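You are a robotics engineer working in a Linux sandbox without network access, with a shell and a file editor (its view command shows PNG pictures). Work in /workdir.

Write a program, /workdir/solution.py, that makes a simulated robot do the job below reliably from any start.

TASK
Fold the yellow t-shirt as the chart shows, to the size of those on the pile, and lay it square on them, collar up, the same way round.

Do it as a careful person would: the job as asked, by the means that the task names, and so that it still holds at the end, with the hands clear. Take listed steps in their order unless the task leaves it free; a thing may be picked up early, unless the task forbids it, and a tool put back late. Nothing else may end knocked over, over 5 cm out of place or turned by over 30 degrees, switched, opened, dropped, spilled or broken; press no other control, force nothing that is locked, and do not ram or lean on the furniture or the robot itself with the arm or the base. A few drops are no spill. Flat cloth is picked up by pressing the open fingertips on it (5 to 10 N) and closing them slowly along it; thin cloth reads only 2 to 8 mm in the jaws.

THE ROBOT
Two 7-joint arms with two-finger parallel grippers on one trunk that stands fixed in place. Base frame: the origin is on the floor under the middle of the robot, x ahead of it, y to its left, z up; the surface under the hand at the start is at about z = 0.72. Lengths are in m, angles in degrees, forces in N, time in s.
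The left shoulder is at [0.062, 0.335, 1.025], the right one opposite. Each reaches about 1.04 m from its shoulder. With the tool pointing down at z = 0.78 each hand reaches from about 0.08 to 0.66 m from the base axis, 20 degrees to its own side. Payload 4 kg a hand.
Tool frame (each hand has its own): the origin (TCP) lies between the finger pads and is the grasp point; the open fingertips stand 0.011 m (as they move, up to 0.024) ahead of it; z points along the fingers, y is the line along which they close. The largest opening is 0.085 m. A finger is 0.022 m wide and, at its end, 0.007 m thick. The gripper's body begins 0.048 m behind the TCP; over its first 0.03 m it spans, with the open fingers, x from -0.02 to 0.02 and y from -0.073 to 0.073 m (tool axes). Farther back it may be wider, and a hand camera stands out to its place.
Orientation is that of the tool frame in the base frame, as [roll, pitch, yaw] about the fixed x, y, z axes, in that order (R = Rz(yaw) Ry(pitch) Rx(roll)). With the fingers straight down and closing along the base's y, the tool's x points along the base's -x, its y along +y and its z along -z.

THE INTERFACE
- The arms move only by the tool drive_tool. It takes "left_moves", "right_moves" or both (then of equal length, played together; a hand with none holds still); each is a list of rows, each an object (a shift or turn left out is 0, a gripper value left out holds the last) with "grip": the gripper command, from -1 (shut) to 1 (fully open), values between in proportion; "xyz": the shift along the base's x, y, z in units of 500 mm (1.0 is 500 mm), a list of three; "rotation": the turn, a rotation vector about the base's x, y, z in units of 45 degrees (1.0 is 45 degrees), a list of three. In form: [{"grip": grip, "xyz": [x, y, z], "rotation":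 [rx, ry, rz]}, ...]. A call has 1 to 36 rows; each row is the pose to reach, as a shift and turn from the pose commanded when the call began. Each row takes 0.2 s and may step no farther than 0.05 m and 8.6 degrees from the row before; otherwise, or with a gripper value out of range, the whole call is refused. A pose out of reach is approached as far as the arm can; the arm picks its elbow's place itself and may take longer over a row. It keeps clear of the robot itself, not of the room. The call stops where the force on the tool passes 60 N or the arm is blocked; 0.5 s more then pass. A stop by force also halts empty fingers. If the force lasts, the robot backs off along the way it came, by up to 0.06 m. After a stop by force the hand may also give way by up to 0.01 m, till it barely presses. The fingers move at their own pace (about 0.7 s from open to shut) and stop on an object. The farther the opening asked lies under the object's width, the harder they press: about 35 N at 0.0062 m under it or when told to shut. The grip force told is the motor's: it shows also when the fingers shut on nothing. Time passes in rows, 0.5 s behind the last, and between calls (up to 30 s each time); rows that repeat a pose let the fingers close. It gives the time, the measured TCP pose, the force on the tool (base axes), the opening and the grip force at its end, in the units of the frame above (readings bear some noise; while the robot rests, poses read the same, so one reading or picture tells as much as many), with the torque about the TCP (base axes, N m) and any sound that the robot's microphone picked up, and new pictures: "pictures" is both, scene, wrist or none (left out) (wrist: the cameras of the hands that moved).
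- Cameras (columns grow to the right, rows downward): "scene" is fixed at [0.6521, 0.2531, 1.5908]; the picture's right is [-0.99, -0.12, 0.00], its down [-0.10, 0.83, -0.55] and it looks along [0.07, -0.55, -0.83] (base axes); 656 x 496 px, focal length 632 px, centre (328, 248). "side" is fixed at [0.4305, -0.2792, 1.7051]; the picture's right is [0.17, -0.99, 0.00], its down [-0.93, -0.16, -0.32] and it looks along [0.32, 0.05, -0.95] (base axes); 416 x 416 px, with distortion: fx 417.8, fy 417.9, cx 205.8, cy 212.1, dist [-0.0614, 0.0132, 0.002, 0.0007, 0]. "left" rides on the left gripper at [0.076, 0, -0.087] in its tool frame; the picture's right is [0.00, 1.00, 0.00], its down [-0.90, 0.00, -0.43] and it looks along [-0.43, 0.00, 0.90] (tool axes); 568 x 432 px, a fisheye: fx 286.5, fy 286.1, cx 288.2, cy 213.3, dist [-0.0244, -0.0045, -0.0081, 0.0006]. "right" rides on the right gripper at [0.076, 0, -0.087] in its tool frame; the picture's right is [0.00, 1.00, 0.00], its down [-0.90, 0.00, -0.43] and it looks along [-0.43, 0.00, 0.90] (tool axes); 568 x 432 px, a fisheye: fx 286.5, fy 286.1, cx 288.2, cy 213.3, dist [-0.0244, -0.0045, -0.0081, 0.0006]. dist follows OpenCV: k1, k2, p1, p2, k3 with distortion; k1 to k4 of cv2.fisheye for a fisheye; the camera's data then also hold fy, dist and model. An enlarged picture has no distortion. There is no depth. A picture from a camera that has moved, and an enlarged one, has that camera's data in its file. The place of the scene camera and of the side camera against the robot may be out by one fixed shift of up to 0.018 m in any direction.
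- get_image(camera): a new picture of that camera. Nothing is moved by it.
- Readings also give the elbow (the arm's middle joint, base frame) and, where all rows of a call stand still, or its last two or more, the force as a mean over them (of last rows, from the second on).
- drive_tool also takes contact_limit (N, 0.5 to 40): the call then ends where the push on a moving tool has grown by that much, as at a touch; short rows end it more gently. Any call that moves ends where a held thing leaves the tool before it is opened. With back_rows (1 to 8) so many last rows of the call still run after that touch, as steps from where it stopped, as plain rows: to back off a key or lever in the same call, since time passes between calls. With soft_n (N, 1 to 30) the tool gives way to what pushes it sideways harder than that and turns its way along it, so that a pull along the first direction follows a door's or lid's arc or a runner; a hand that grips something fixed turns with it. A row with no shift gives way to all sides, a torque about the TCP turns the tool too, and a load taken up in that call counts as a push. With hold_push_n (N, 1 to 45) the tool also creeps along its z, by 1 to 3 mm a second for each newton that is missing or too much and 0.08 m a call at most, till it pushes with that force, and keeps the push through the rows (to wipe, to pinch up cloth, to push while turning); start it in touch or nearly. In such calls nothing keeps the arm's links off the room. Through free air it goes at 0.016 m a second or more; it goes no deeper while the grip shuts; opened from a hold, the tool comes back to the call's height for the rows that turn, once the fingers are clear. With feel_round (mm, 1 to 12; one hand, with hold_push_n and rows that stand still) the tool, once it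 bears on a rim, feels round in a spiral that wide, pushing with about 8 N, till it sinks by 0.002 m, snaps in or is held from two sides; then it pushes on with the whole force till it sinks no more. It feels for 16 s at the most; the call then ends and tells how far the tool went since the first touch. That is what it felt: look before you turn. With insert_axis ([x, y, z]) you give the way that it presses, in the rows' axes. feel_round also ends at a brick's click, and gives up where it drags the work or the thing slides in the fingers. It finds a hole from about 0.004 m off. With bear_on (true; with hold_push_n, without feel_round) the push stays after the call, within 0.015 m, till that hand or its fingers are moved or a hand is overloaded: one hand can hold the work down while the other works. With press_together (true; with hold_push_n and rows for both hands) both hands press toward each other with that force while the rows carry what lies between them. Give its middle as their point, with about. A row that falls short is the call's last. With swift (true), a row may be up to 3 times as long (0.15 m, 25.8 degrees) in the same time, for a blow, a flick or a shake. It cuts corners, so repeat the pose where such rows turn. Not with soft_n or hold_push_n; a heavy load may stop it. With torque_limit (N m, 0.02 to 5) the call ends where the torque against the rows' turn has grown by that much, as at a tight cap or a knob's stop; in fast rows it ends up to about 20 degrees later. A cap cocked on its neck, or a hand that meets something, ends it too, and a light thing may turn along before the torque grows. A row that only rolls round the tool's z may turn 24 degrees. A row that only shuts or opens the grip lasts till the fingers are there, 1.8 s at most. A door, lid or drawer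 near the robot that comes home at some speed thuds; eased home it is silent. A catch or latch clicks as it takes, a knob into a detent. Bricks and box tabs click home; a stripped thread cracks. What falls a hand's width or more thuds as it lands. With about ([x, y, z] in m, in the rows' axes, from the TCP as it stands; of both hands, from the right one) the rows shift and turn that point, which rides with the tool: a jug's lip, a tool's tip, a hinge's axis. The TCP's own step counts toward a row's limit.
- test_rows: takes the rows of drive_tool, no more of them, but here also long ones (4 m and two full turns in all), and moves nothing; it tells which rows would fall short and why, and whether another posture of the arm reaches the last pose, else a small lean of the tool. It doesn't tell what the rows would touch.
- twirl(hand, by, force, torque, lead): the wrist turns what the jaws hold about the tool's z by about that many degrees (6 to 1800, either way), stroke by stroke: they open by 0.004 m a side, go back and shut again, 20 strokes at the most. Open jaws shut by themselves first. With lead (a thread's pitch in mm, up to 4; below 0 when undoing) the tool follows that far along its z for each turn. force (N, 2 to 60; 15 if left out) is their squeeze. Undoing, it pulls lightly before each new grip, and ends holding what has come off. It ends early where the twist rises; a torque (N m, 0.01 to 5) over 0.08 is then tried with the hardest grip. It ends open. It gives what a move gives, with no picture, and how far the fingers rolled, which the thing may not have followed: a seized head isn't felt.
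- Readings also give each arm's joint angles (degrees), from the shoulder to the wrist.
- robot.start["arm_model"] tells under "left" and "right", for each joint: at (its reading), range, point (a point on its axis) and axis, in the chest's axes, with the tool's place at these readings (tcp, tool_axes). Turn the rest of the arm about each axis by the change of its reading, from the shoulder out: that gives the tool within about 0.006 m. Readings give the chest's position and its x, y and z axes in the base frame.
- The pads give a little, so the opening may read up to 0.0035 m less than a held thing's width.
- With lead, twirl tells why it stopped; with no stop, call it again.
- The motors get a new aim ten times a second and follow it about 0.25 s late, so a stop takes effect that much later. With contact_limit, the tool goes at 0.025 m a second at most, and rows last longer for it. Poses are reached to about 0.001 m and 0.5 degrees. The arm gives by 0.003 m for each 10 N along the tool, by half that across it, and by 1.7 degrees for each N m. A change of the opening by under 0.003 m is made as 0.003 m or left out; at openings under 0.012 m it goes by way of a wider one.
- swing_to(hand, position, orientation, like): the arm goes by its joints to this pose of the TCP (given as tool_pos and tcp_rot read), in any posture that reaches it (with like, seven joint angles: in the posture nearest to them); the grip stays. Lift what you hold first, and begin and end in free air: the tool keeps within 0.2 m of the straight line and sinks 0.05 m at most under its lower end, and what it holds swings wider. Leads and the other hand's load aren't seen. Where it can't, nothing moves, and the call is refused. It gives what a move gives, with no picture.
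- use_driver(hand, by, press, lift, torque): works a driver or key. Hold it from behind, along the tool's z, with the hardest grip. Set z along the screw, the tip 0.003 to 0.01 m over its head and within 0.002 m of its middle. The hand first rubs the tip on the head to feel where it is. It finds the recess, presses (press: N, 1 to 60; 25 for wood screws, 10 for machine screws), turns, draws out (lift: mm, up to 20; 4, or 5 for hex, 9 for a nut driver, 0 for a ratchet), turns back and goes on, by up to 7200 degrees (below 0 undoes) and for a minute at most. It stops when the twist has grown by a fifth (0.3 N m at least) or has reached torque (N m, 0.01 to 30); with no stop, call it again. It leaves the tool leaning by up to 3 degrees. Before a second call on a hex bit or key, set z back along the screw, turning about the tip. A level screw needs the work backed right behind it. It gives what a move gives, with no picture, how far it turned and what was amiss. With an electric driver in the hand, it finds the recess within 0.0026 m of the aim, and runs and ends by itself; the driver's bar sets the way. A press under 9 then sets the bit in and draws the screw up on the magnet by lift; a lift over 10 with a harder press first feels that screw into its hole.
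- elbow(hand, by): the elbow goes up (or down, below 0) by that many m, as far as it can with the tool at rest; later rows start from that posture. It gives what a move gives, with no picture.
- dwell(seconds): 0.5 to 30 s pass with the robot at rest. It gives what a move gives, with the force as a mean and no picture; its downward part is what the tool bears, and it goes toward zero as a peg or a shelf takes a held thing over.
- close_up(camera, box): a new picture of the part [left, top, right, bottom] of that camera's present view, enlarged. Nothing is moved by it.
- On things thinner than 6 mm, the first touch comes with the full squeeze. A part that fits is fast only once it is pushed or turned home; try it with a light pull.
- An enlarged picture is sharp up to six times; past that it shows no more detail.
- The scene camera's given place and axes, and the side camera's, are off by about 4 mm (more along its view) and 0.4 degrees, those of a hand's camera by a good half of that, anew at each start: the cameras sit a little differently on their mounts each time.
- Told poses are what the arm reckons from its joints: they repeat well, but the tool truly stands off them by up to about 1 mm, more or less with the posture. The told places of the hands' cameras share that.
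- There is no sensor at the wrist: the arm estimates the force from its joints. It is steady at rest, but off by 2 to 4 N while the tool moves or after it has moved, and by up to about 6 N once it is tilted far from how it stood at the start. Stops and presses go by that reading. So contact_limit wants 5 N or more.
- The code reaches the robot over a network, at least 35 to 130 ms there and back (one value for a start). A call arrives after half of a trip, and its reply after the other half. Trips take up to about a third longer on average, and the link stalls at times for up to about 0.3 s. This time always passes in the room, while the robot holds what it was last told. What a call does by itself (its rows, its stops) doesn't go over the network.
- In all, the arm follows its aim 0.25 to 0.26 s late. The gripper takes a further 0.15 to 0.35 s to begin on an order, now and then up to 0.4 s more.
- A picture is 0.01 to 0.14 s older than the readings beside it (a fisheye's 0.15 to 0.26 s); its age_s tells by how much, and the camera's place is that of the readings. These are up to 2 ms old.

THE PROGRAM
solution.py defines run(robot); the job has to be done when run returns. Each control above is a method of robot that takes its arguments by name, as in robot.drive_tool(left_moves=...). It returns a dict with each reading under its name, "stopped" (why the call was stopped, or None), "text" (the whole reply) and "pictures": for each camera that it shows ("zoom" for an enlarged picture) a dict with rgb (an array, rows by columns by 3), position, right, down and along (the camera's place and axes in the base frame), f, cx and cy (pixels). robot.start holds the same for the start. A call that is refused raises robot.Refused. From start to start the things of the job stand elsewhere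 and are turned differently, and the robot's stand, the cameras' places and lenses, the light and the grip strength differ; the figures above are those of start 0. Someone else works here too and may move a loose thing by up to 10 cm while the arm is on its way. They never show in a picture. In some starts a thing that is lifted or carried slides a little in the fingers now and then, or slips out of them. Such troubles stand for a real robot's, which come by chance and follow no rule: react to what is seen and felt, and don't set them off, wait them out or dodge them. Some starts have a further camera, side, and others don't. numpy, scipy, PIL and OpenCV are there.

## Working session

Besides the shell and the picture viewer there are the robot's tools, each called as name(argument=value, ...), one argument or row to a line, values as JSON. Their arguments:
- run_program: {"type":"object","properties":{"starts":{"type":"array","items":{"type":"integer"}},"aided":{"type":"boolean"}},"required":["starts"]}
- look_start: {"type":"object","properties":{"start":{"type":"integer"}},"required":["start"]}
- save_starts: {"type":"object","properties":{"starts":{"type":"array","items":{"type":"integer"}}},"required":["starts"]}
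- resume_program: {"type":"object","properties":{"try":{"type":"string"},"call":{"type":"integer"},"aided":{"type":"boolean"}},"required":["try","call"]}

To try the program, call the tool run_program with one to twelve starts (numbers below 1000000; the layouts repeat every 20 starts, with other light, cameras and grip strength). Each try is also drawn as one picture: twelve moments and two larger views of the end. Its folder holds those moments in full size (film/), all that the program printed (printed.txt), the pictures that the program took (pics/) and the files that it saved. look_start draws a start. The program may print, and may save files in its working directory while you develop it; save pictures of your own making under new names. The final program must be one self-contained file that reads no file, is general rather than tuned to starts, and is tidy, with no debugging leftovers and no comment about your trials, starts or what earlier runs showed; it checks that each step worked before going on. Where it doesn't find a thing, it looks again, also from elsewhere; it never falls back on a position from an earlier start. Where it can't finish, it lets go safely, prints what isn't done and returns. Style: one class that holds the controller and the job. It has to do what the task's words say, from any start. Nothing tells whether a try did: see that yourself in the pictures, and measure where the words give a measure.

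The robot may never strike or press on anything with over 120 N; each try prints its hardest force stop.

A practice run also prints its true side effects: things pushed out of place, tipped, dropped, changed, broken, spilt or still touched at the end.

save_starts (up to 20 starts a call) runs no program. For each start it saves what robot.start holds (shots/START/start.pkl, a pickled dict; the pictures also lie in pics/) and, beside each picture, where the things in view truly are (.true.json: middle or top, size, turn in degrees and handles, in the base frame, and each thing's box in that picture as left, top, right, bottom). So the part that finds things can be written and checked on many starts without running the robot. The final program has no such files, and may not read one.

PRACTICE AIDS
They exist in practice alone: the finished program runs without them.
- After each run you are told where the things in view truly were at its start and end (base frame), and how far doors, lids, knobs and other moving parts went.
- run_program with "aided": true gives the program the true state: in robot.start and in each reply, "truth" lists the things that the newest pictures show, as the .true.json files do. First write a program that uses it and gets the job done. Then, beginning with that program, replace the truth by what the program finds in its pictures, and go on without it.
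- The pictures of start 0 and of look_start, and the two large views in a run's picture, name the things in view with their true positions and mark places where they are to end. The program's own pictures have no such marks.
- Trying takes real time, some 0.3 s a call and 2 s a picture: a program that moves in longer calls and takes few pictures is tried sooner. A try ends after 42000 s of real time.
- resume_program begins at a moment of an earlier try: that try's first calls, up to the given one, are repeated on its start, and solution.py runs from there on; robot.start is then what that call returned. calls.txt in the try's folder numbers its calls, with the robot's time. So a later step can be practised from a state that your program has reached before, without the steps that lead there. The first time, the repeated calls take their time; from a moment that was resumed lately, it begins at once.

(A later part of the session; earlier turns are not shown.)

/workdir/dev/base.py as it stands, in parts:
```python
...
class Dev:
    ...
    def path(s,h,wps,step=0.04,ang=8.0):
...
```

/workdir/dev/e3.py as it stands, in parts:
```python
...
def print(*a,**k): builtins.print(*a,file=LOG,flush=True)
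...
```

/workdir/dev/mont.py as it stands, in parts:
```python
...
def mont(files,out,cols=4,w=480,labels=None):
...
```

View /workdir/pics/a.png

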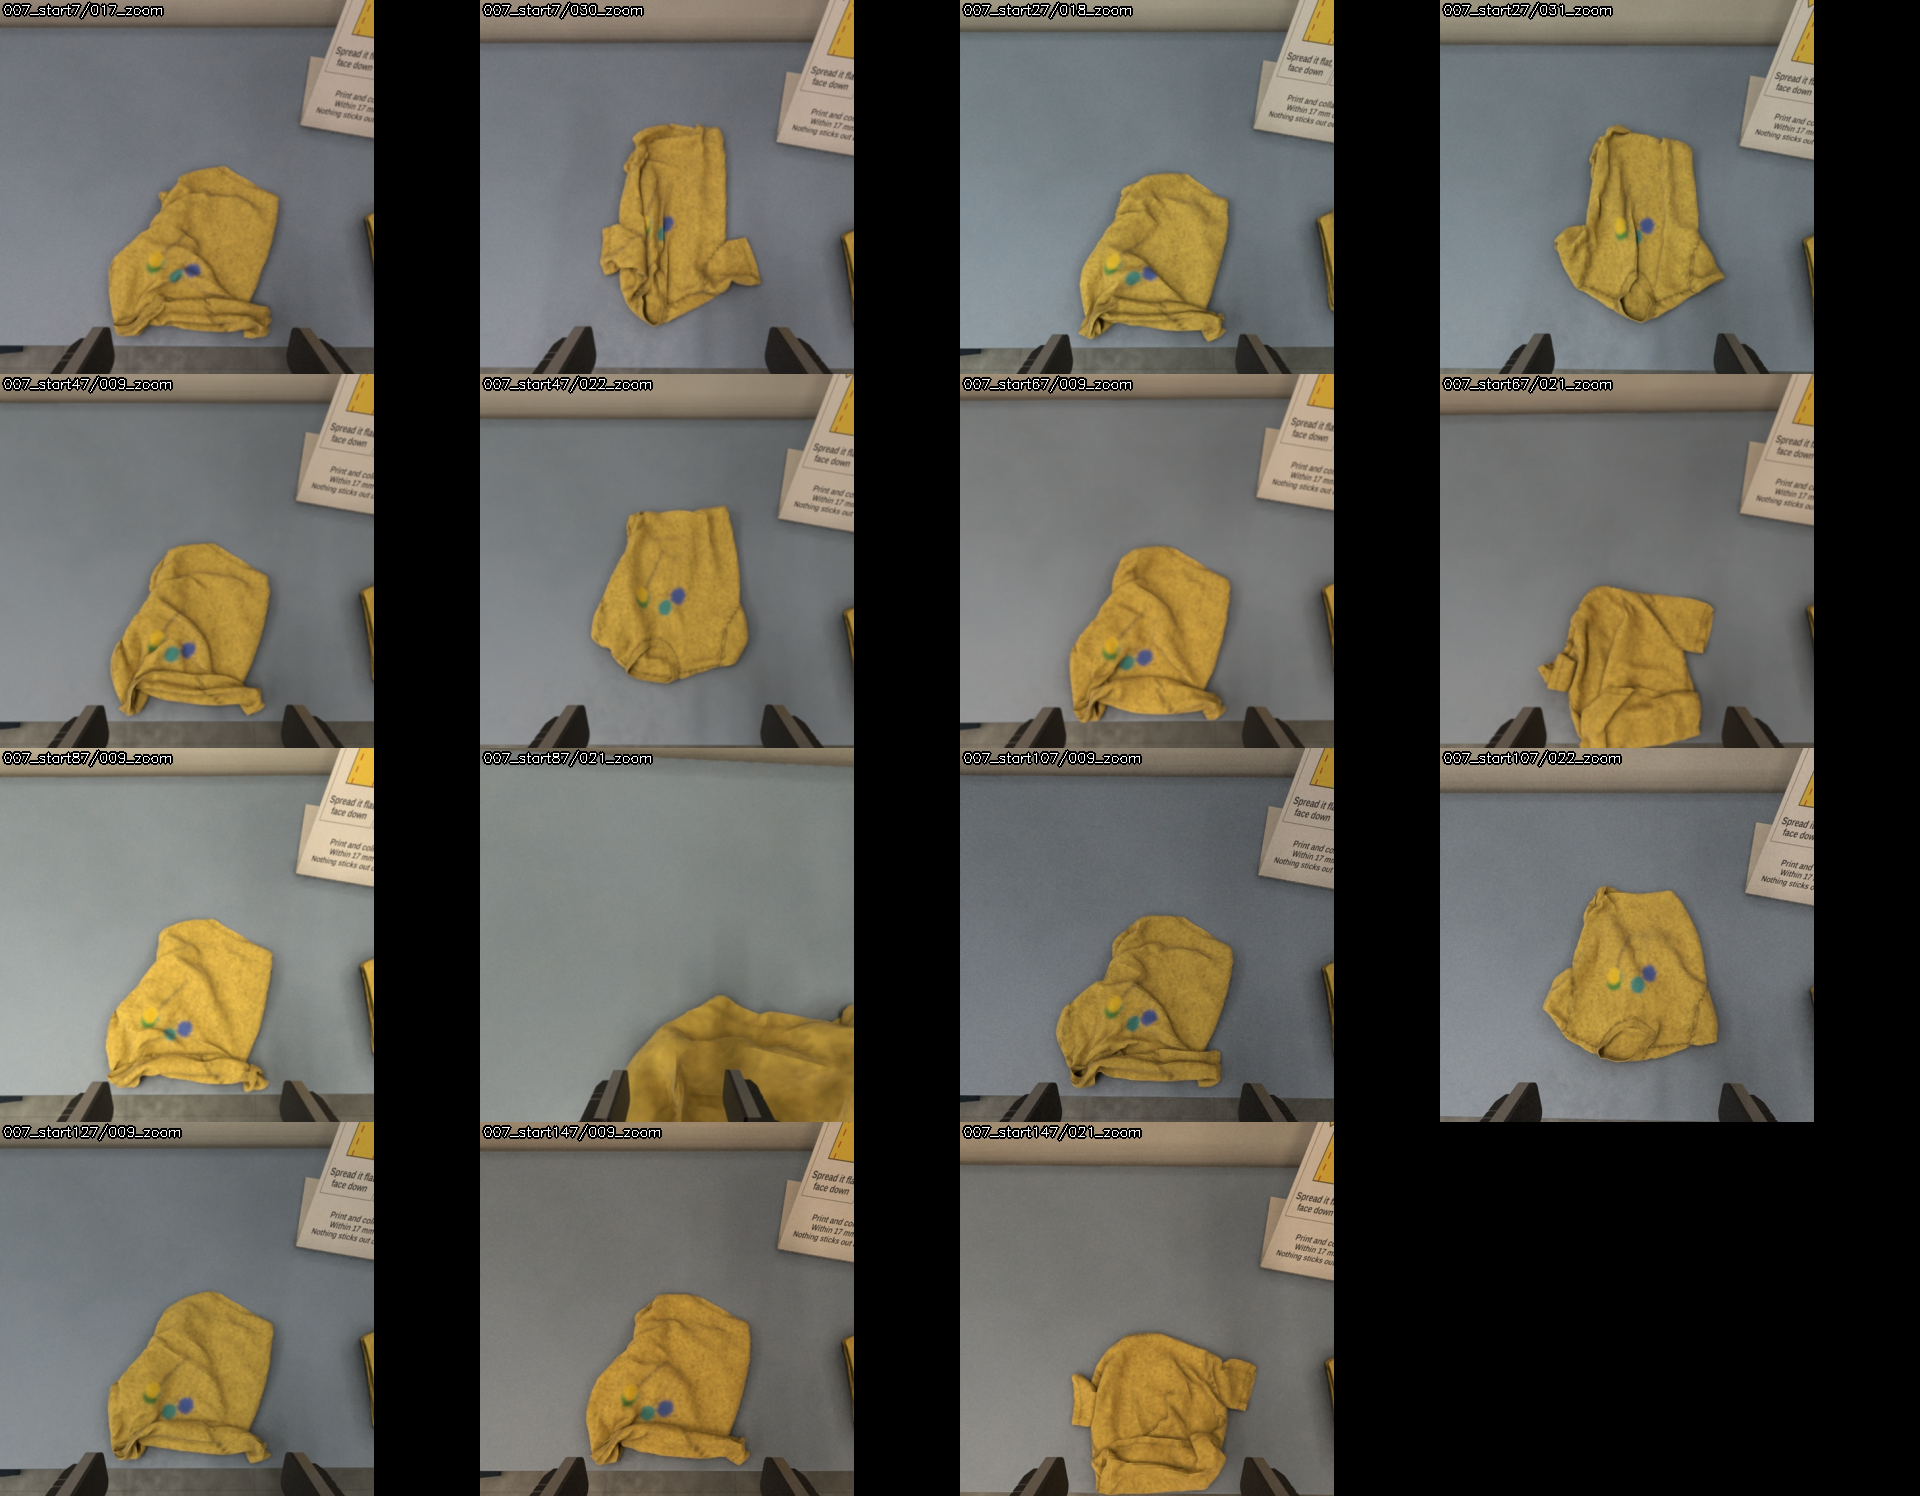

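```bash
cd /workdir; cat > dev/short.py <<'E'
import sys,re
for l in open(sys.argv[1]):
    l=l.rstrip()
    if l.startswith(('   J','left_','right_','chest','clock','touch')): continue
    if l.startswith('TRUTH'):
        m=re.search(r"'own_corners.*",l); print('   ',m.group(0).replace("'",'').replace(' ','').replace('0.','.') if m else l); continue
    l=re.sub(r' r\[[^]]*\]','',l).replace('stop None ','').replace('left','L').replace('right','R').replace(', ',',').replace(' rows','r')
    l=re.sub(r'0\.(\d\d\d)\d',r'.\1',l)
    print(l[:200])
E
python3 dev/short.py runs/007_start107/log.txt; for s in 27 47 87; do grep -h -o -E "stop [^N].{0,160}" runs/007_start$s/log.txt; done
python3 - <<'E'
import cv2,glob,sys
sys.path.insert(0,'dev'); from mont import mont
R='runs/007_start'
fs=[R+f for f in ['107/pics/016_scene.png','107/pics/029_left.png','107/pics/035_left.png','107/pics/042_right.png','107/pics/049_right.png','107/pics/057_zoom.png','107/pics/062_scene.png','107/pics/068_zoom.png','47/pics/016_scene.png','47/pics/029_left.png','47/pics/036_left.png','47/pics/043_right.png','7/pics/060_right.png','7/pics/068_zoom.png','7/pics/073_scene.png','7/pics/079_zoom.png']]
ims=[cv2.imread(f) for f in fs]
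ims=[im[60:290,140:430] if im.shape[:2]==(432,568) else im for im in ims]
mont(ims,'pics/a.png',4,480,[f[14:] for f in fs])
E
```

```text
WALL 01:12:15 5
unwind [7r 9.0s] t=2.9 | L p[.521,.150,1.012] F[1.9,0.3,1.2] w.085 gf0.0 | R p[0.472,-.268,1.0523] F[0.9,0.3,0.0] w.085 gf0.0
down [13r 64.7s] t=6.0 | L p[.675,.138,0.747] F[0.6,-0.2,8.3] w.045 gf0.7 | R p[.728,-.063,.745] F[-0.3,-0.1,3.2] w.045 gf0.5
shut [6r 138.1s] t=7.8 | L p[.675,.138,.749] F[2.8,-2.3,4.9] w.005 gf5.9 | R p[.728,-0.063,.747] F[0.4,0.3,1.8] w.003 gf7.2
lay1 [24r 300.4s] t=13.2 | L p[.514,.194,.772] F[1.6,-1.1,1.4] w.040 gf0.0 | R p[.514,-.034,.771] F[0.0,-0.3,0.2] w.039 gf0.1
look [10r 46.4s] t=15.9 | L p[.488,.080,1.0847] F[1.4,-0.4,3.5] w.085 gf0.1 | R p[.499,-.280,1.08] F[2.0,-0.9,-0.4] w.085 gf0.0
    own_corners:[[.732,-.039,.721],[.8,.127,.722],[.642,.201,.734],[.568,-.036,.725]],lies_open:.6,neck:[.525,.199,.743]}
down [13r 40.8s] t=19.3 | L p[0.778,0.119,.749] F[1.4,-0.8,6.5] w.030 gf0.1 | R p[.720,-.016,.746] F[1.1,-0.4,0.5] w.030 gf0.0
shut [6r 93.4s] t=21.6 | L p[.778,0.117,.750] F[1.9,-2.5,4.9] w.003 gf10.9 | R p[.720,-.016,.748] F[1.9,0.8,1.9] w.003 gf7.5
lift [12r 95.3s] t=24.7 | L p[.619,.144,1.1802] F[0.6,-1.3,2.2] w.003 gf9.4 | R p[.619,.016,1.1804] F[1.9,1.2,-0.3] w.002 gf6.3
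stretch [1r 57.8s] t=26.6 stop stopped in row 1 (L hand): the force on the tool changed by as much as was asked; the commanded pose now lies on the row's line,as far along as the tool got | L p[.619,.
S .0755
    own_corners:[[.686,.044,1.082],[.687,.144,1.123],[.611,.186,.892],[.621,-.005,.863]],lies_open:.16,neck:[.63,.12,.8]}
lay2 away [22r 113.7s] t=32.8 | L p[.930,.159,.781] F[1.8,-1.2,2.8] w.029 gf0.0 | R p[.923,.001,.771] F[1.7,-0.6,1.3] w.029 gf0.1
look [15r 14.5s] t=38.5 | L p[.529,.083,1.0864] F[1.4,-0.5,2.1] w.085 gf0.1 | R p[.499,-.280,1.0788] F[0.2,-0.9,0.6] w.085 gf0.0
    own_corners:[[.853,-.009,.722],[.895,.171,.722],[.696,.227,.727],[.679,-.042,.721]],lies_open:.63,neck:[.585,.11,.741]}
down [13r 19.7s] t=41.9 | L p[.856,0.166,.751] F[0.2,0.3,5.2] w.030 gf0.2
shut [6r 70.5s] t=44.1 | L p[.856,0.166,0.752] F[1.0,-1.3,6.0] w.003 gf11.9
fold [10r 83.8s] t=46.7 | L p[0.857,.183,.827] F[2.5,-1.3,0.9] w.030 gf0.0
look [11r 9.5s] t=49.8 | L p[.529,.083,1.0857] F[1.0,0.0,1.3] w.085 gf0.1 | R p[.499,-.280,1.0795] F[0.8,0.4,0.2] w.082 gf0.0
    own_corners:[[.856,-.005,.722],[.884,.176,.722],[.702,.229,.727],[.687,-.038,.721]],lies_open:.62,neck:[.589,.114,.74]}
down [12r 31.2s] t=52.8 | L p[.726,0.204,.748] F[0.5,-0.8,8.0] w.030 gf1.0
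shut [6r 64.7s] t=54.6 | L p[0.727,.203,.749] F[1.0,0.2,6.0] w.003 gf33.7
fold [10r 71.7s] t=58.0 | L p[.716,.173,0.825] F[0.2,-1.1,0.9] w.029 gf0.1
look [9r 10.6s] t=60.8 | L p[.528,.082,1.0853] F[1.9,0.0,2.6] w.085 gf0.1 | R p[.499,-.280,1.0793] F[1.4,-0.4,1.0] w.085 gf0.0
    own_corners:[[.856,-.005,.722],[.884,.175,.722],[.719,.184,.721],[.687,-.038,.721]],lies_open:.59,neck:[.587,.116,.737]}
down [15r 36.8s] t=67.8 | R p[.815,.011,.747] F[1.5,-0.2,4.9] w.029 gf0.2
shut [6r 45.9s] t=69.6 | R p[.815,.010,.747] F[0.2,-0.1,2.7] w.003 gf9.4
fold [10r 59.6s] t=72.2 | R p[.810,-.014,.824] F[2.0,-2.1,-0.6] w.030 gf0.1
look [11r 8.9s] t=75.3 | L p[.500,.443,1.0804] F[2.4,-1.0,2.0] w.085 gf0.1 | R p[.527,.079,1.0851] F[1.3,0.1,0.8] w.085 gf0.1
    own_corners:[[.852,-.016,.722],[.885,.162,.722],[.719,.184,.721],[.689,-.037,.721]],lies_open:.58,neck:[.587,.115,.737]}
down [11r 22.7s] t=78.1 | R p[.713,-.014,.747] F[-0.6,-0.1,4.6] w.030 gf0.3
shut [6r 66.9s] t=80.4 | R p[0.714,-.015,.748] F[-0.2,0.1,3.2] w.003 gf34.4
fold [10r 54.4s] t=82.9 | R p[.712,.032,.825] F[2.4,-1.4,0.5] w.030 gf0.0
look [9r 8.1s] t=86.2 | L p[.500,.442,1.0802] F[2.3,-0.5,1.8] w.084 gf0.0 | R p[.528,0.08,1.0835] F[1.6,-0.8,1.6] w.085 gf0.0
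    own_corners:[[.851,-.016,.722],[.885,.162,.722],[.719,.184,.721],[.689,.027,.723]],lies_open:.53,neck:[.584,.113,.729]}
down [15r 23.4s] t=89.8 | L p[.854,.165,.749] F[0.5,-1.6,6.3] w.030 gf0.5 | R p[.837,.004,.746] F[1.1,-0.4,1.0] w.030 gf0.4
shut [6r 59.4s] t=92.2 | L p[.853,0.164,.750] F[2.8,-1.8,5.8] w.004 gf11.0 | R p[.836,0.004,.747] F[3.2,0.8,1.6] w.002 gf34.2
fold [17r 85.9s] t=96.1 | L p[0.574,.194,.826] F[1.7,-1.4,2.2] w.030 gf0.0 | R p[.557,.031,.825] F[2.8,0.6,1.1] w.030 gf0.1
look [10r 16.4s] t=99.7 | L p[.501,.443,1.0808] F[-0.1,-2.0,2.6] w.085 gf0.0 | R p[.488,.079,1.0841] F[1.7,-0.2,1.4] w.085 gf0.0
    own_corners:[[.629,.055,.764],[.637,.191,.74],[.694,.209,.721],[.688,.023,.721]],lies_open:.26,neck:[.577,.115,.722]}
down [16r 32.4s] t=104.1 | R p[.587,.114,.740] F[0.9,0.9,4.7] w0.071 gf1.6
shut [6r 54.1s] t=106.9 | R p[.586,0.114,.749] F[1.2,0.2,4.1] w.013 gf3.8
carry [18r 72.0s] t=111.7 | R p[.637,.082,.913] F[0.8,0.0,0.3] w.006 gf6.3
    own_corners:[[.652,.049,.841],[.653,.156,.816],[.653,.209,.742],[.685,.023,.721]],lies_open:.18,neck:[.566,.115,.722]}
    own_corners:[[.652,.049,.841],[.653,.156,.816],[.653,.209,.742],[.685,.023,.721]],lies_open:.18,neck:[.567,.115,.722]}
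place [30r 137.5s] t=118.9 | R p[.784,-.339,.804] F[0.8,1.3,-0.5] w.035 gf0.1
look [15r 31.3s] t=121.9 | L p[0.501,0.444,1.0807] F[0.4,-0.4,2.5] w.064 gf0.0 | R p[.782,-.339,.871] F[1.3,-0.2,1.3] w.064 gf0.1
    own_corners:[[.67,-.364,.778],[.676,-.245,.772],[.532,-.29,.803],[.62,-.245,.77]],lies_open:.25,neck:[.521,-.361,.752]}
WALL 01:48:32
stop stopped in row 1 (left hand): the force on the tool changed by as much as was asked; the commanded pose now lies on the row's line, as far along as the tool got 
stop stopped in row 1 (right hand): the force on the tool changed by as much as was asked; the commanded pose now lies on the row's line, as far along as the tool got
stop stopped in row 1 (left hand): the force on the tool changed by as much as was asked; the commanded pose now lies on the row's line, as far along as the tool got 
```

View /workdir/pics/a.png

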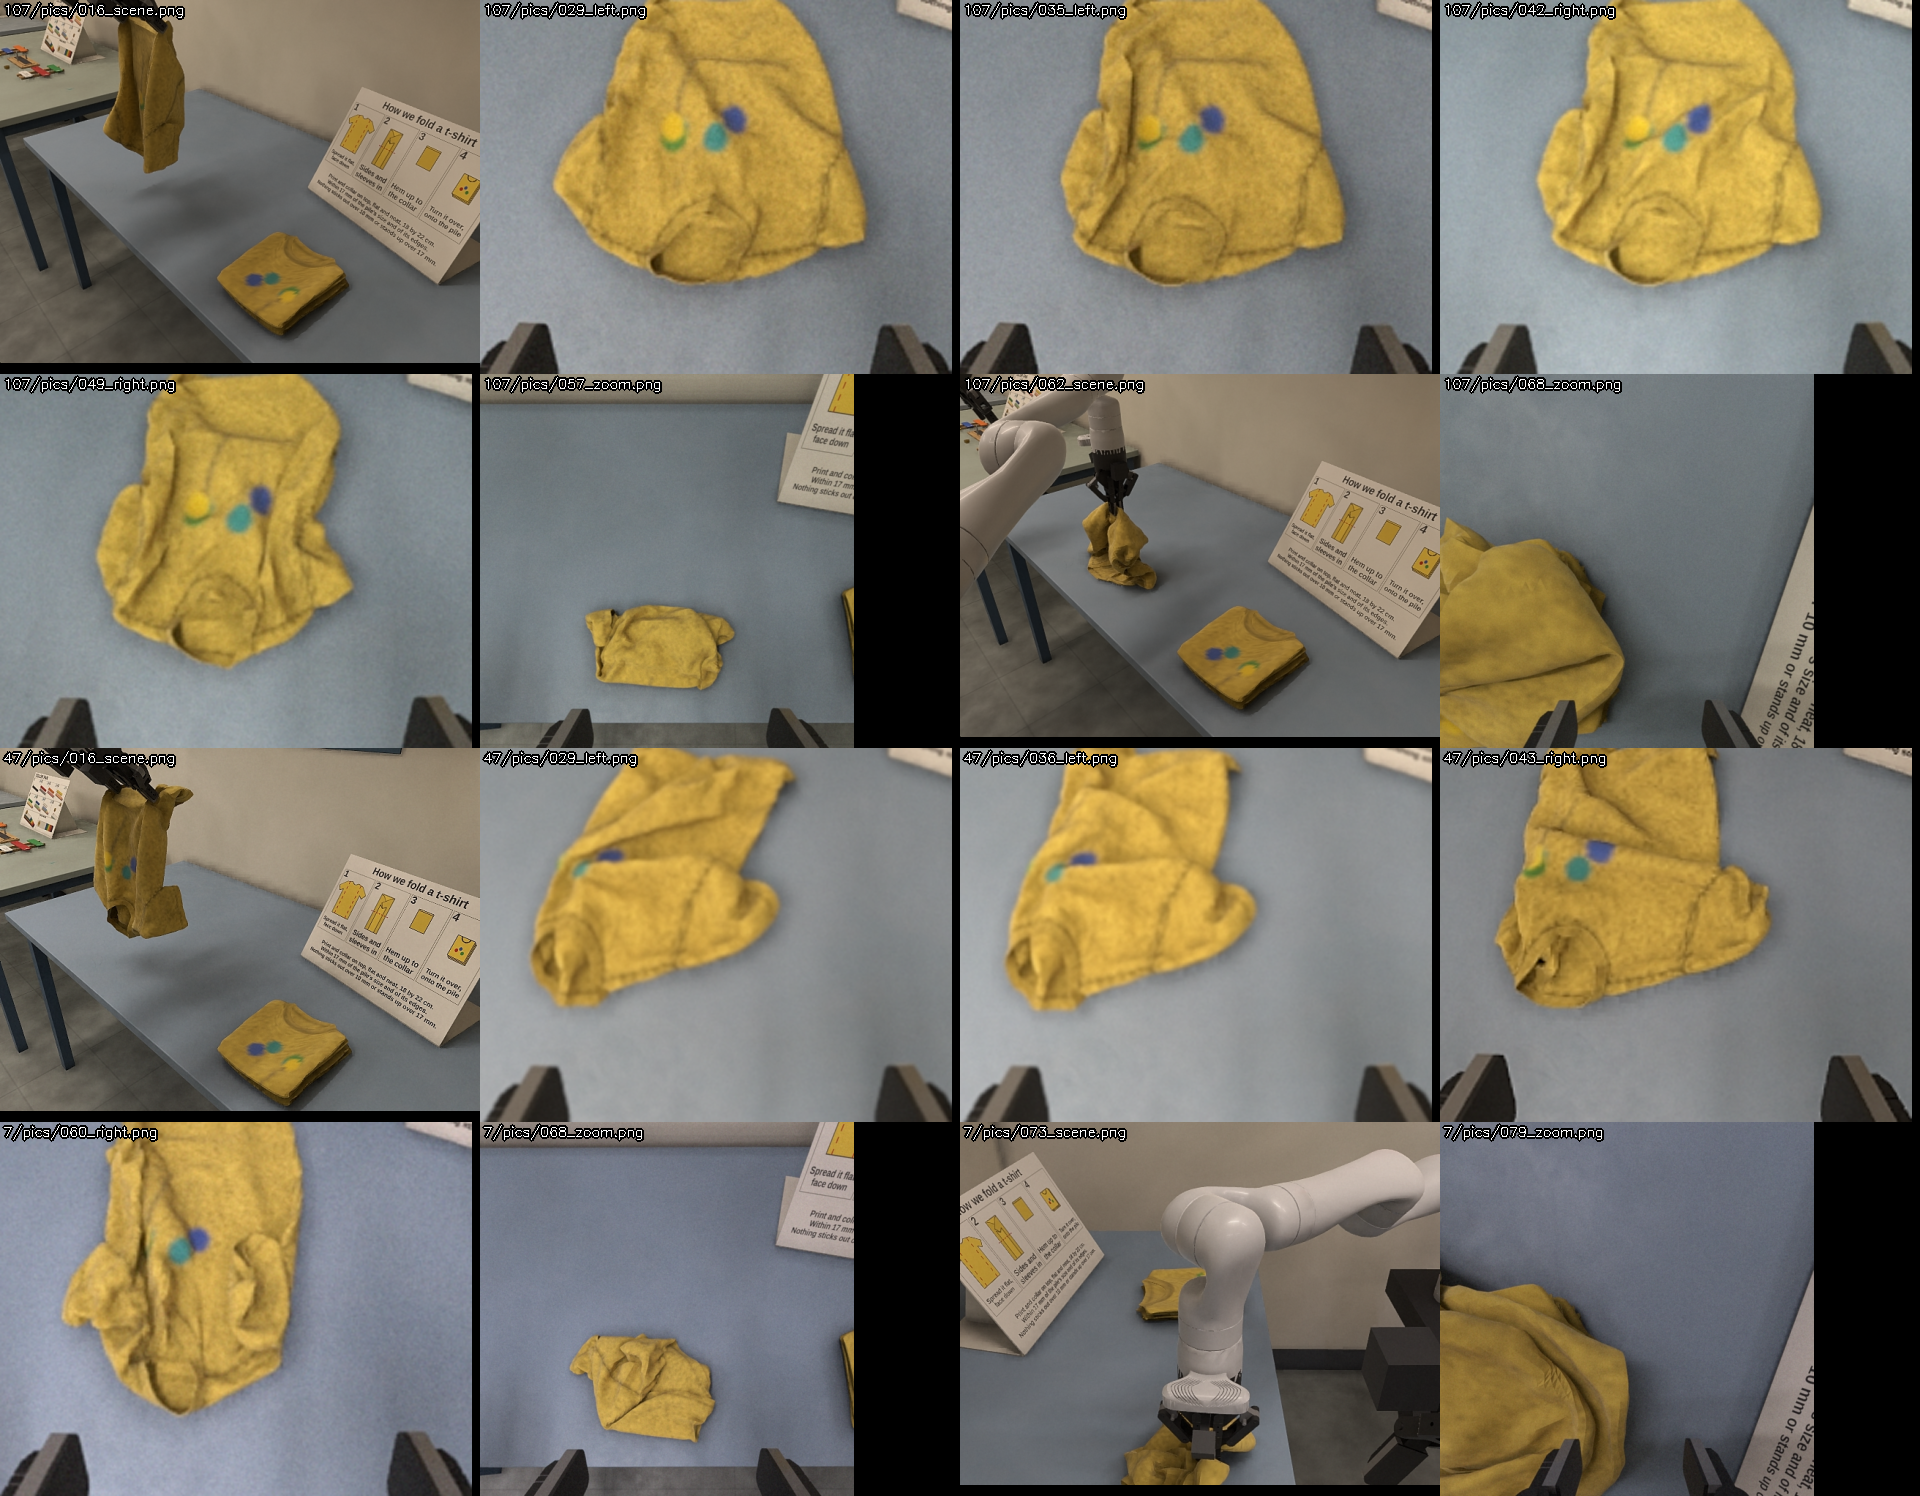

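```bash
cd /workdir; for s in 27 47 87; do echo == $s; tail -7 runs/007_start$s/log.txt | grep -v TRUTH | sed -E 's/stop None//; s/F\[[^]]*\]//g' | cut -c1-230; done; echo; grep -A1 -E '^(carry|place)' runs/007_start107/log.txt | grep -v TRUTH| cut -c1-200; tail -4 runs/007_start107/log.txt | grep -v TRUTH | cut -c1-260; grep -A2 'lay2' runs/007_start87/log.txt | cut -c1-260; cat runs/007_start7/log.txt | grep -E 'stop [^N]' | cut -c1-250
```

```text
== 27
down [12 rows 23.3s] t=73.0  | left p[0.7404, 0.2045, 0.7465] r[-179.6, 0.2, -0.2]  w0.0408 gf0.2
shut [6 rows 46.9s] t=74.8  | left p[0.7407, 0.2036, 0.7485] r[-179.5, 0.1, -0.2]  w0.0031 gf39.7
fold [10 rows 58.9s] t=77.4  | left p[0.7363, 0.1329, 0.8257] r[-179.6, -1.9, -0.3]  w0.0305 gf0.0
look [9 rows 12.3s] t=81.1  | left p[0.531, 0.0812, 1.0858] r[179.9, -35.0, 0.5]  w0.0852 gf0.0 | right p[0.4976, -0.2752, 1.0804] r[179.3, -25.2, 0.8]  w0.0852 gf0.1
   J [12.4, 15.0, -35.6, 95.2, 42.2, 53.4, -65.7] [0.1642, 0.3141, 1.4321] [91.5, 19.0, 104.6, 106.2, -27.2, 55.3, 21.4] [0.0701, -0.187, 1.4211]
down [17 rows 14.8s] t=87.1  | right p[0.7941, -0.023, 0.8852] r[178.4, -54.5, 1.1]  w0.0504 gf0.0
== 47
MISS
again [3 rows 18.9s] t=102.8  | left p[0.9169, 0.1671, 0.7772] r[179.9, -38.3, -19.3]  w0.0452 gf0.0 | right p[0.8945, 0.0077, 0.7762] r[179.4, -38.2, 5.2]  w0.0447 gf0.0
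fold [18 rows 18.7s] t=109.8  | left p[0.5883, 0.2098, 0.8266] r[-179.8, -38.3, -19.4]  w0.03 gf0.1 | right p[0.5674, 0.0509, 0.8263] r[179.7, -38.1, 5.0]  w0.03 gf0.1
look [9 rows 5.6s] t=112.3  | left p[0.4998, 0.4404, 1.0805] r[179.7, -25.1, 0.1]  w0.0848 gf0.2 | right p[0.4882, 0.0809, 1.0851] r[179.9, -35.6, 0.7]  w0.0848 gf0.0
   J [104.2, -53.5, 60.7, 103.4, 63.1, 85.4, -41.7] [0.1501, 0.6528, 1.279] [45.5, 25.9, -20.8, 78.3, 44.7, 65.9, -77.3] [0.1911, -0.2051, 1.4041]
down [16 rows 5.3s] t=115.3  | right p[0.6172, 0.1853, 0.8643] r[176.0, -6.1, 68.6]  w0.0735 gf0.0
== 87
down [12 rows 26.7s] t=53.2  | left p[0.8051, 0.1336, 0.7492] r[-179.9, -16.1, -9.1]  w0.0304 gf0.5
shut [4 rows 33.5s] t=54.7  | left p[0.805, 0.1327, 0.7496] r[179.9, -16.2, -9.1]  w0.0056 gf5.1
fold [10 rows 58.5s] t=57.4  | left p[0.8326, 0.2415, 0.8228] r[180.0, -15.9, -9.3]  w0.0304 gf0.1
look [11 rows 10.3s] t=61.3  | left p[0.5285, 0.0814, 1.0814] r[179.9, -35.1, 0.0]  w0.0852 gf0.0 | right p[0.4994, -0.2805, 1.0795] r[179.7, -25.1, -0.4]  w0.0852 gf0.0
   J [-10.4, 30.1, -77.9, 95.8, 65.4, 70.6, -81.6] [0.2601, 0.3772, 1.392] [12.5, 1.3, 3.3, 104.6, 5.6, 49.5, -12.4] [0.0698, -0.3328, 1.4452]
down [15 rows 5.2s] t=63.5  | right p[0.5891, -0.0379, 0.926] r[-179.8, -18.5, -5.8]  w0.0503 gf0.0

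carry [18 rows 72.0s] t=111.7 stop None | right p[0.6374, 0.0825, 0.9139] r[179.7, -0.1, 84.6] F[0.8, 0.0, 0.3] w0.0061 gf6.3
--
place [30 rows 137.5s] t=118.9 stop None | right p[0.7841, -0.3393, 0.8046] r[179.9, -0.1, 84.3] F[0.8, 1.3, -0.5] w0.0352 gf0.1
look [15 rows 31.3s] t=121.9 stop None | left p[0.501, 0.444, 1.0807] r[-179.3, -24.9, 0.2] F[0.4, -0.4, 2.5] w0.0643 gf0.0 | right p[0.7823, -0.3392, 0.8712] r[179.3, -0.1, 84.3] F[1.3, -0.2, 1.3] w0
look [15 rows 31.3s] t=121.9 stop None | left p[0.501, 0.444, 1.0807] r[-179.3, -24.9, 0.2] F[0.4, -0.4, 2.5] w0.0643 gf0.0 | right p[0.7823, -0.3392, 0.8712] r[179.3, -0.1, 84.3] F[1.3, -0.2, 1.3] w0.0643 gf0.1
   J [93.9, -36.5, 74.2, 103.3, 46.7, 66.3, -27.3] [0.0871, 0.574, 1.3669] [-0.8, 77.1, 6.9, 1.3, -7.0, 100.9, 85.2] [0.47, -0.3409, 1.1179]
WALL 01:48:32
lay2 edge [32 rows 233.9s] t=37.6 stop None | left p[0.8562, 0.1496, 0.7551] r[-178.6, -38.0, 1.7] F[18.9, 14.3, -10.0] w0.0032 gf20.5 | right p[0.8642, 0.0316, 0.7708] r[-177.5, -40.5, 0.8] F[-19.2, -14.1, 18.5] w0.0036 gf20.9
look [14 rows 26.5s] t=38.6 stop None | left p[0.8556, 0.1519, 0.8048] r[179.0, -38.2, 2.7] F[12.6, 18.1, 0.1] w0.0508 gf0.1 | right p[0.8665, 0.02, 0.8241] r[-178.8, -40.3, 1.1] F[-9.1, -17.1, 2.9] w0.0532 gf0.1
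   J [-4.0, 73.7, -56.1, 61.0, 94.7, 48.9, -68.1] [0.461, 0.3671, 1.1482] [30.6, 70.9, 5.3, 37.9, 21.1, 36.6, -42.1] [0.405, -0.132, 1.1619]
stretch [1 rows 43.7s] t=35.8 stop stopped in row 1 (left hand): the force on the tool changed by as much as was asked; the commanded pose now lies on the row's line, as far along as the tool got | left p[0.6198, 0.1407, 1.1791] r[179.1, -44.7, -0.4]
```

```bash
cd /workdir; ls; ls dev runs; cat dev/base.py
```

```text
dev
pics
runs
shots
solution.py
start0
dev:
base.py
e1.py
e2.py
e3.py
mk.sh
mont.py
short.py
stub.py

runs:
002_start2
003_start7
004_start0
004_start16
004_start17
004_start18
004_start27
004_start3
004_start4
004_start47
004_start6
004_start67
004_start7
004_start9
005_start0
006_start0
007_start107
007_start127
007_start147
007_start27
007_start47
007_start67
007_start7
007_start87
import time, pickle, math
import numpy as np, cv2
from scipy.spatial.transform import Rotation as Rot, Slerp

def rpy(a): return Rot.from_euler('xyz', a, degrees=True)
def unit(v):
    v=np.asarray(v,float); return v/np.linalg.norm(v)
def frame(z,y):
    z=unit(z); y=np.asarray(y,float); y=unit(y-z*(y@z)); return Rot.from_matrix(np.column_stack([np.cross(y,z),y,z]))
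def down(yaw=0,tilt=0,toward=0):
    """fingers down, closing along base y turned by yaw; leaning so that the fingers point toward the heading 'toward'"""
    R=Rot.from_euler('z',yaw,degrees=True)*frame([0,0,-1],[0,1,0])
    t=math.radians(toward); ax=np.array([math.sin(t),-math.cos(t),0])
    return Rot.from_rotvec(ax*math.radians(tilt))*R

class Dev:
    def __init__(s,robot):
        s.r=robot; s.last=robot.start; s.n=0
        s.p={h:np.array(s.last[h+'_tool_pos']) for h in('left','right')}
        s.R={h:rpy(s.last[h+'_tcp_rot']) for h in('left','right')}
        s.g={h:(1.0 if s.last[h+'_grip_width']>0.08 else -1.0 if s.last[h+'_gripper_force']>5 else s.last[h+'_grip_width']/0.0425-1) for h in('left','right')}
    def sync(s,h):
        s.p[h]=np.array(s.last[h+'_tool_pos']); s.R[h]=rpy(s.last[h+'_tcp_rot'])
    def rep(s,tag,hs):
        o=s.last
        print(tag,'t=%.1f'%o['clock'],'stop',o['stopped'],*[f"| {h} p{o[h+'_tool_pos']} r{o[h+'_tcp_rot']} F{o[h+'_ft_force']} w{o[h+'_grip_width']} gf{o[h+'_gripper_force']}" for h in hs],flush=True)
    def rows(s,tracks,tag='',**kw):
        """tracks: hand -> list of (p,R,g)"""
        n=max(len(t) for t in tracks.values())
        pics=kw.pop('pictures',None)
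        for i in range(0,n,36):
            a={}
            for h,t in tracks.items():
                t=(t+[t[-1]]*n)[:n][i:i+36]
                a[h+'_moves']=[dict(grip=float(g),xyz=((p-s.p[h])/0.5).tolist(),rotation=((R*s.R[h].inv()).as_rotvec()/(math.pi/4)).tolist()) for p,R,g in t]
                tracks[h]=tracks[h]
            t0=time.time()
            if pics and i+36>=n: a['pictures']=pics
            s.last=s.r.drive_tool(**a,**kw); s.n+=1
            for h,t in tracks.items():
                p,R,g=(t+[t[-1]]*n)[:n][i:i+36][-1]
                s.p[h],s.R[h],s.g[h]=np.array(p),R,g
                if s.last['stopped'] or 'hold_push_n' in kw or np.linalg.norm(p-s.last[h+'_tool_pos'])>0.01: s.sync(h)
            s.rep('%s [%d rows %.1fs]'%(tag,len(a[h+'_moves']),time.time()-t0),tracks)
            if s.last['stopped']: print(s.last['text'][:400]); break
        return s.last
    def path(s,h,wps,step=0.04,ang=8.0):
        out=[];p,R,g=s.p[h],s.R[h],s.g[h]
        for w in wps:
            w=list(w)+[None]*3
            p1=p if w[0] is None else np.array(w[0],float); R1=R if w[1] is None else w[1]; g1=g if w[2] is None else w[2]
            rv=(R1*R.inv()).as_rotvec()
            n=w[3] or max(1,math.ceil(np.linalg.norm(p1-p)/step),math.ceil(np.degrees(np.linalg.norm(rv))/ang))
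            for k in range(1,n+1): out.append((p+(p1-p)*k/n,Rot.from_rotvec(rv*k/n)*R,g+(g1-g)*k/n))
            p,R,g=p1,R1,g1
        return out
    def go(s,h,*wps,step=0.04,tag='go',**kw): return s.rows({h:s.path(h,wps,step)},tag,**kw)
    def go2(s,L,Rr,step=0.04,tag='go2',**kw):
        tl,tr=[],[]; sv={h:(s.p[h],s.R[h],s.g[h]) for h in s.p}
        for a,b in zip(L,Rr):
            n=max(len(s.path('left',[a],step)),len(s.path('right',[b],step)))
            for h,w,t in(('left',a,tl),('right',b,tr)):
                t+=s.path(h,[(list(w)+[None]*3)[:3]+[n]],step); s.p[h],s.R[h],s.g[h]=t[-1]
        for h in sv: s.p[h],s.R[h],s.g[h]=sv[h]
        return s.rows({'left':tl,'right':tr},tag,**kw)
    def snap(s,cam,name=None):
        t0=time.time(); o=s.r.get_image(camera=cam); p=o['pictures'][cam]
        print('snap',cam,name,'%.1fs'%(time.time()-t0),[t for t in o.get('truth',[]) if 'lies_open' in t] if isinstance(o.get('truth',[]),list) else o.get('truth'))
        return p

SH={'left':np.array([0.06,0.33,1.025]),'right':np.array([0.06,-0.33,1.025])}
def hd(a): return np.array([math.cos(math.radians(a)),math.sin(math.radians(a)),0.0])
UP=np.array([0,0,1.0])
def aim(heading,tilt=0):
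    """camera side toward heading; fingers lean toward heading by tilt"""
    t=math.radians(tilt); z=hd(heading)*math.sin(t)-UP*math.cos(t); x=hd(heading)*math.cos(t)+UP*math.sin(t)
    return frame(z,np.cross(z,x))
def wrist(h,p,R): return np.linalg.norm(np.asarray(p)-0.3094*R.apply([0,0,1])-SH[h])
def bearing(h,p): return math.degrees(math.atan2(p[1]-SH[h][1],p[0]-SH[h][0]))
def fit(h,p,heading=None,t0=0,lim=0.69):
    if heading is None: heading=bearing(h,p)
    for t in range(t0,90,2):
        if wrist(h,p,aim(heading,t))<lim: break
    return aim(heading,t)
def tip(w): return float(np.interp(w,[0,0.02,0.04,0.06,0.085],[0.0245,0.024,0.0222,0.0188,0.011]))
def gw(w): return w/0.0425-1
def campose(pos,heading,pitch):
    """tcp pose for a camera at pos that looks pitch degrees up from straight down toward heading"""
    R=aim(heading,pitch+25.4); return np.array(pos)-R.apply([0.076,0,-0.087]),R
def unwind(d):
    tr={}
    for h in('left','right'):
        j7=d.last[h+'_joint angles'][6]; s=1 if h=='left' else -1
        tr[h]=[(d.p[h],d.R[h]*Rot.from_euler('z',-s*j7*k/7,degrees=True),1.0) for k in range(1,8)]
    d.rows(tr,'unwind')
def joints(d): print('   J',d.last['left_joint angles'],d.last['left_elbow'],d.last['right_joint angles'],d.last['right_elbow'])
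def pinch_path(d,h,xy,R,w,press=0.002,ztab=0.72,n=6):
    z=R.apply([0,0,1]); x=R.apply([1,0,0]); low=abs(x[2])*0.011
    def at(w,dz): return np.array([xy[0],xy[1],ztab+low+dz])-z*tip(w)
    return [(at(w,0.09),R,gw(w)),(at(w,0.02),R,gw(w)),(at(w,-press),R,gw(w),3)],[(at(w*(1-k/n),-press)+[0,0,0.0002*(k%2)],R,gw(w*(1-k/n)),1) for k in range(1,n+1)]+[(at(0,-press+0.0003*k),R,-1,1) for k in range(1,4)]
def start_no():
    import os,re
    return int(re.search(r'start(\d+)',os.getcwd()).group(1))
def shirt(o): return [t for t in o['truth'] if 'lies_open' in t][0]
```

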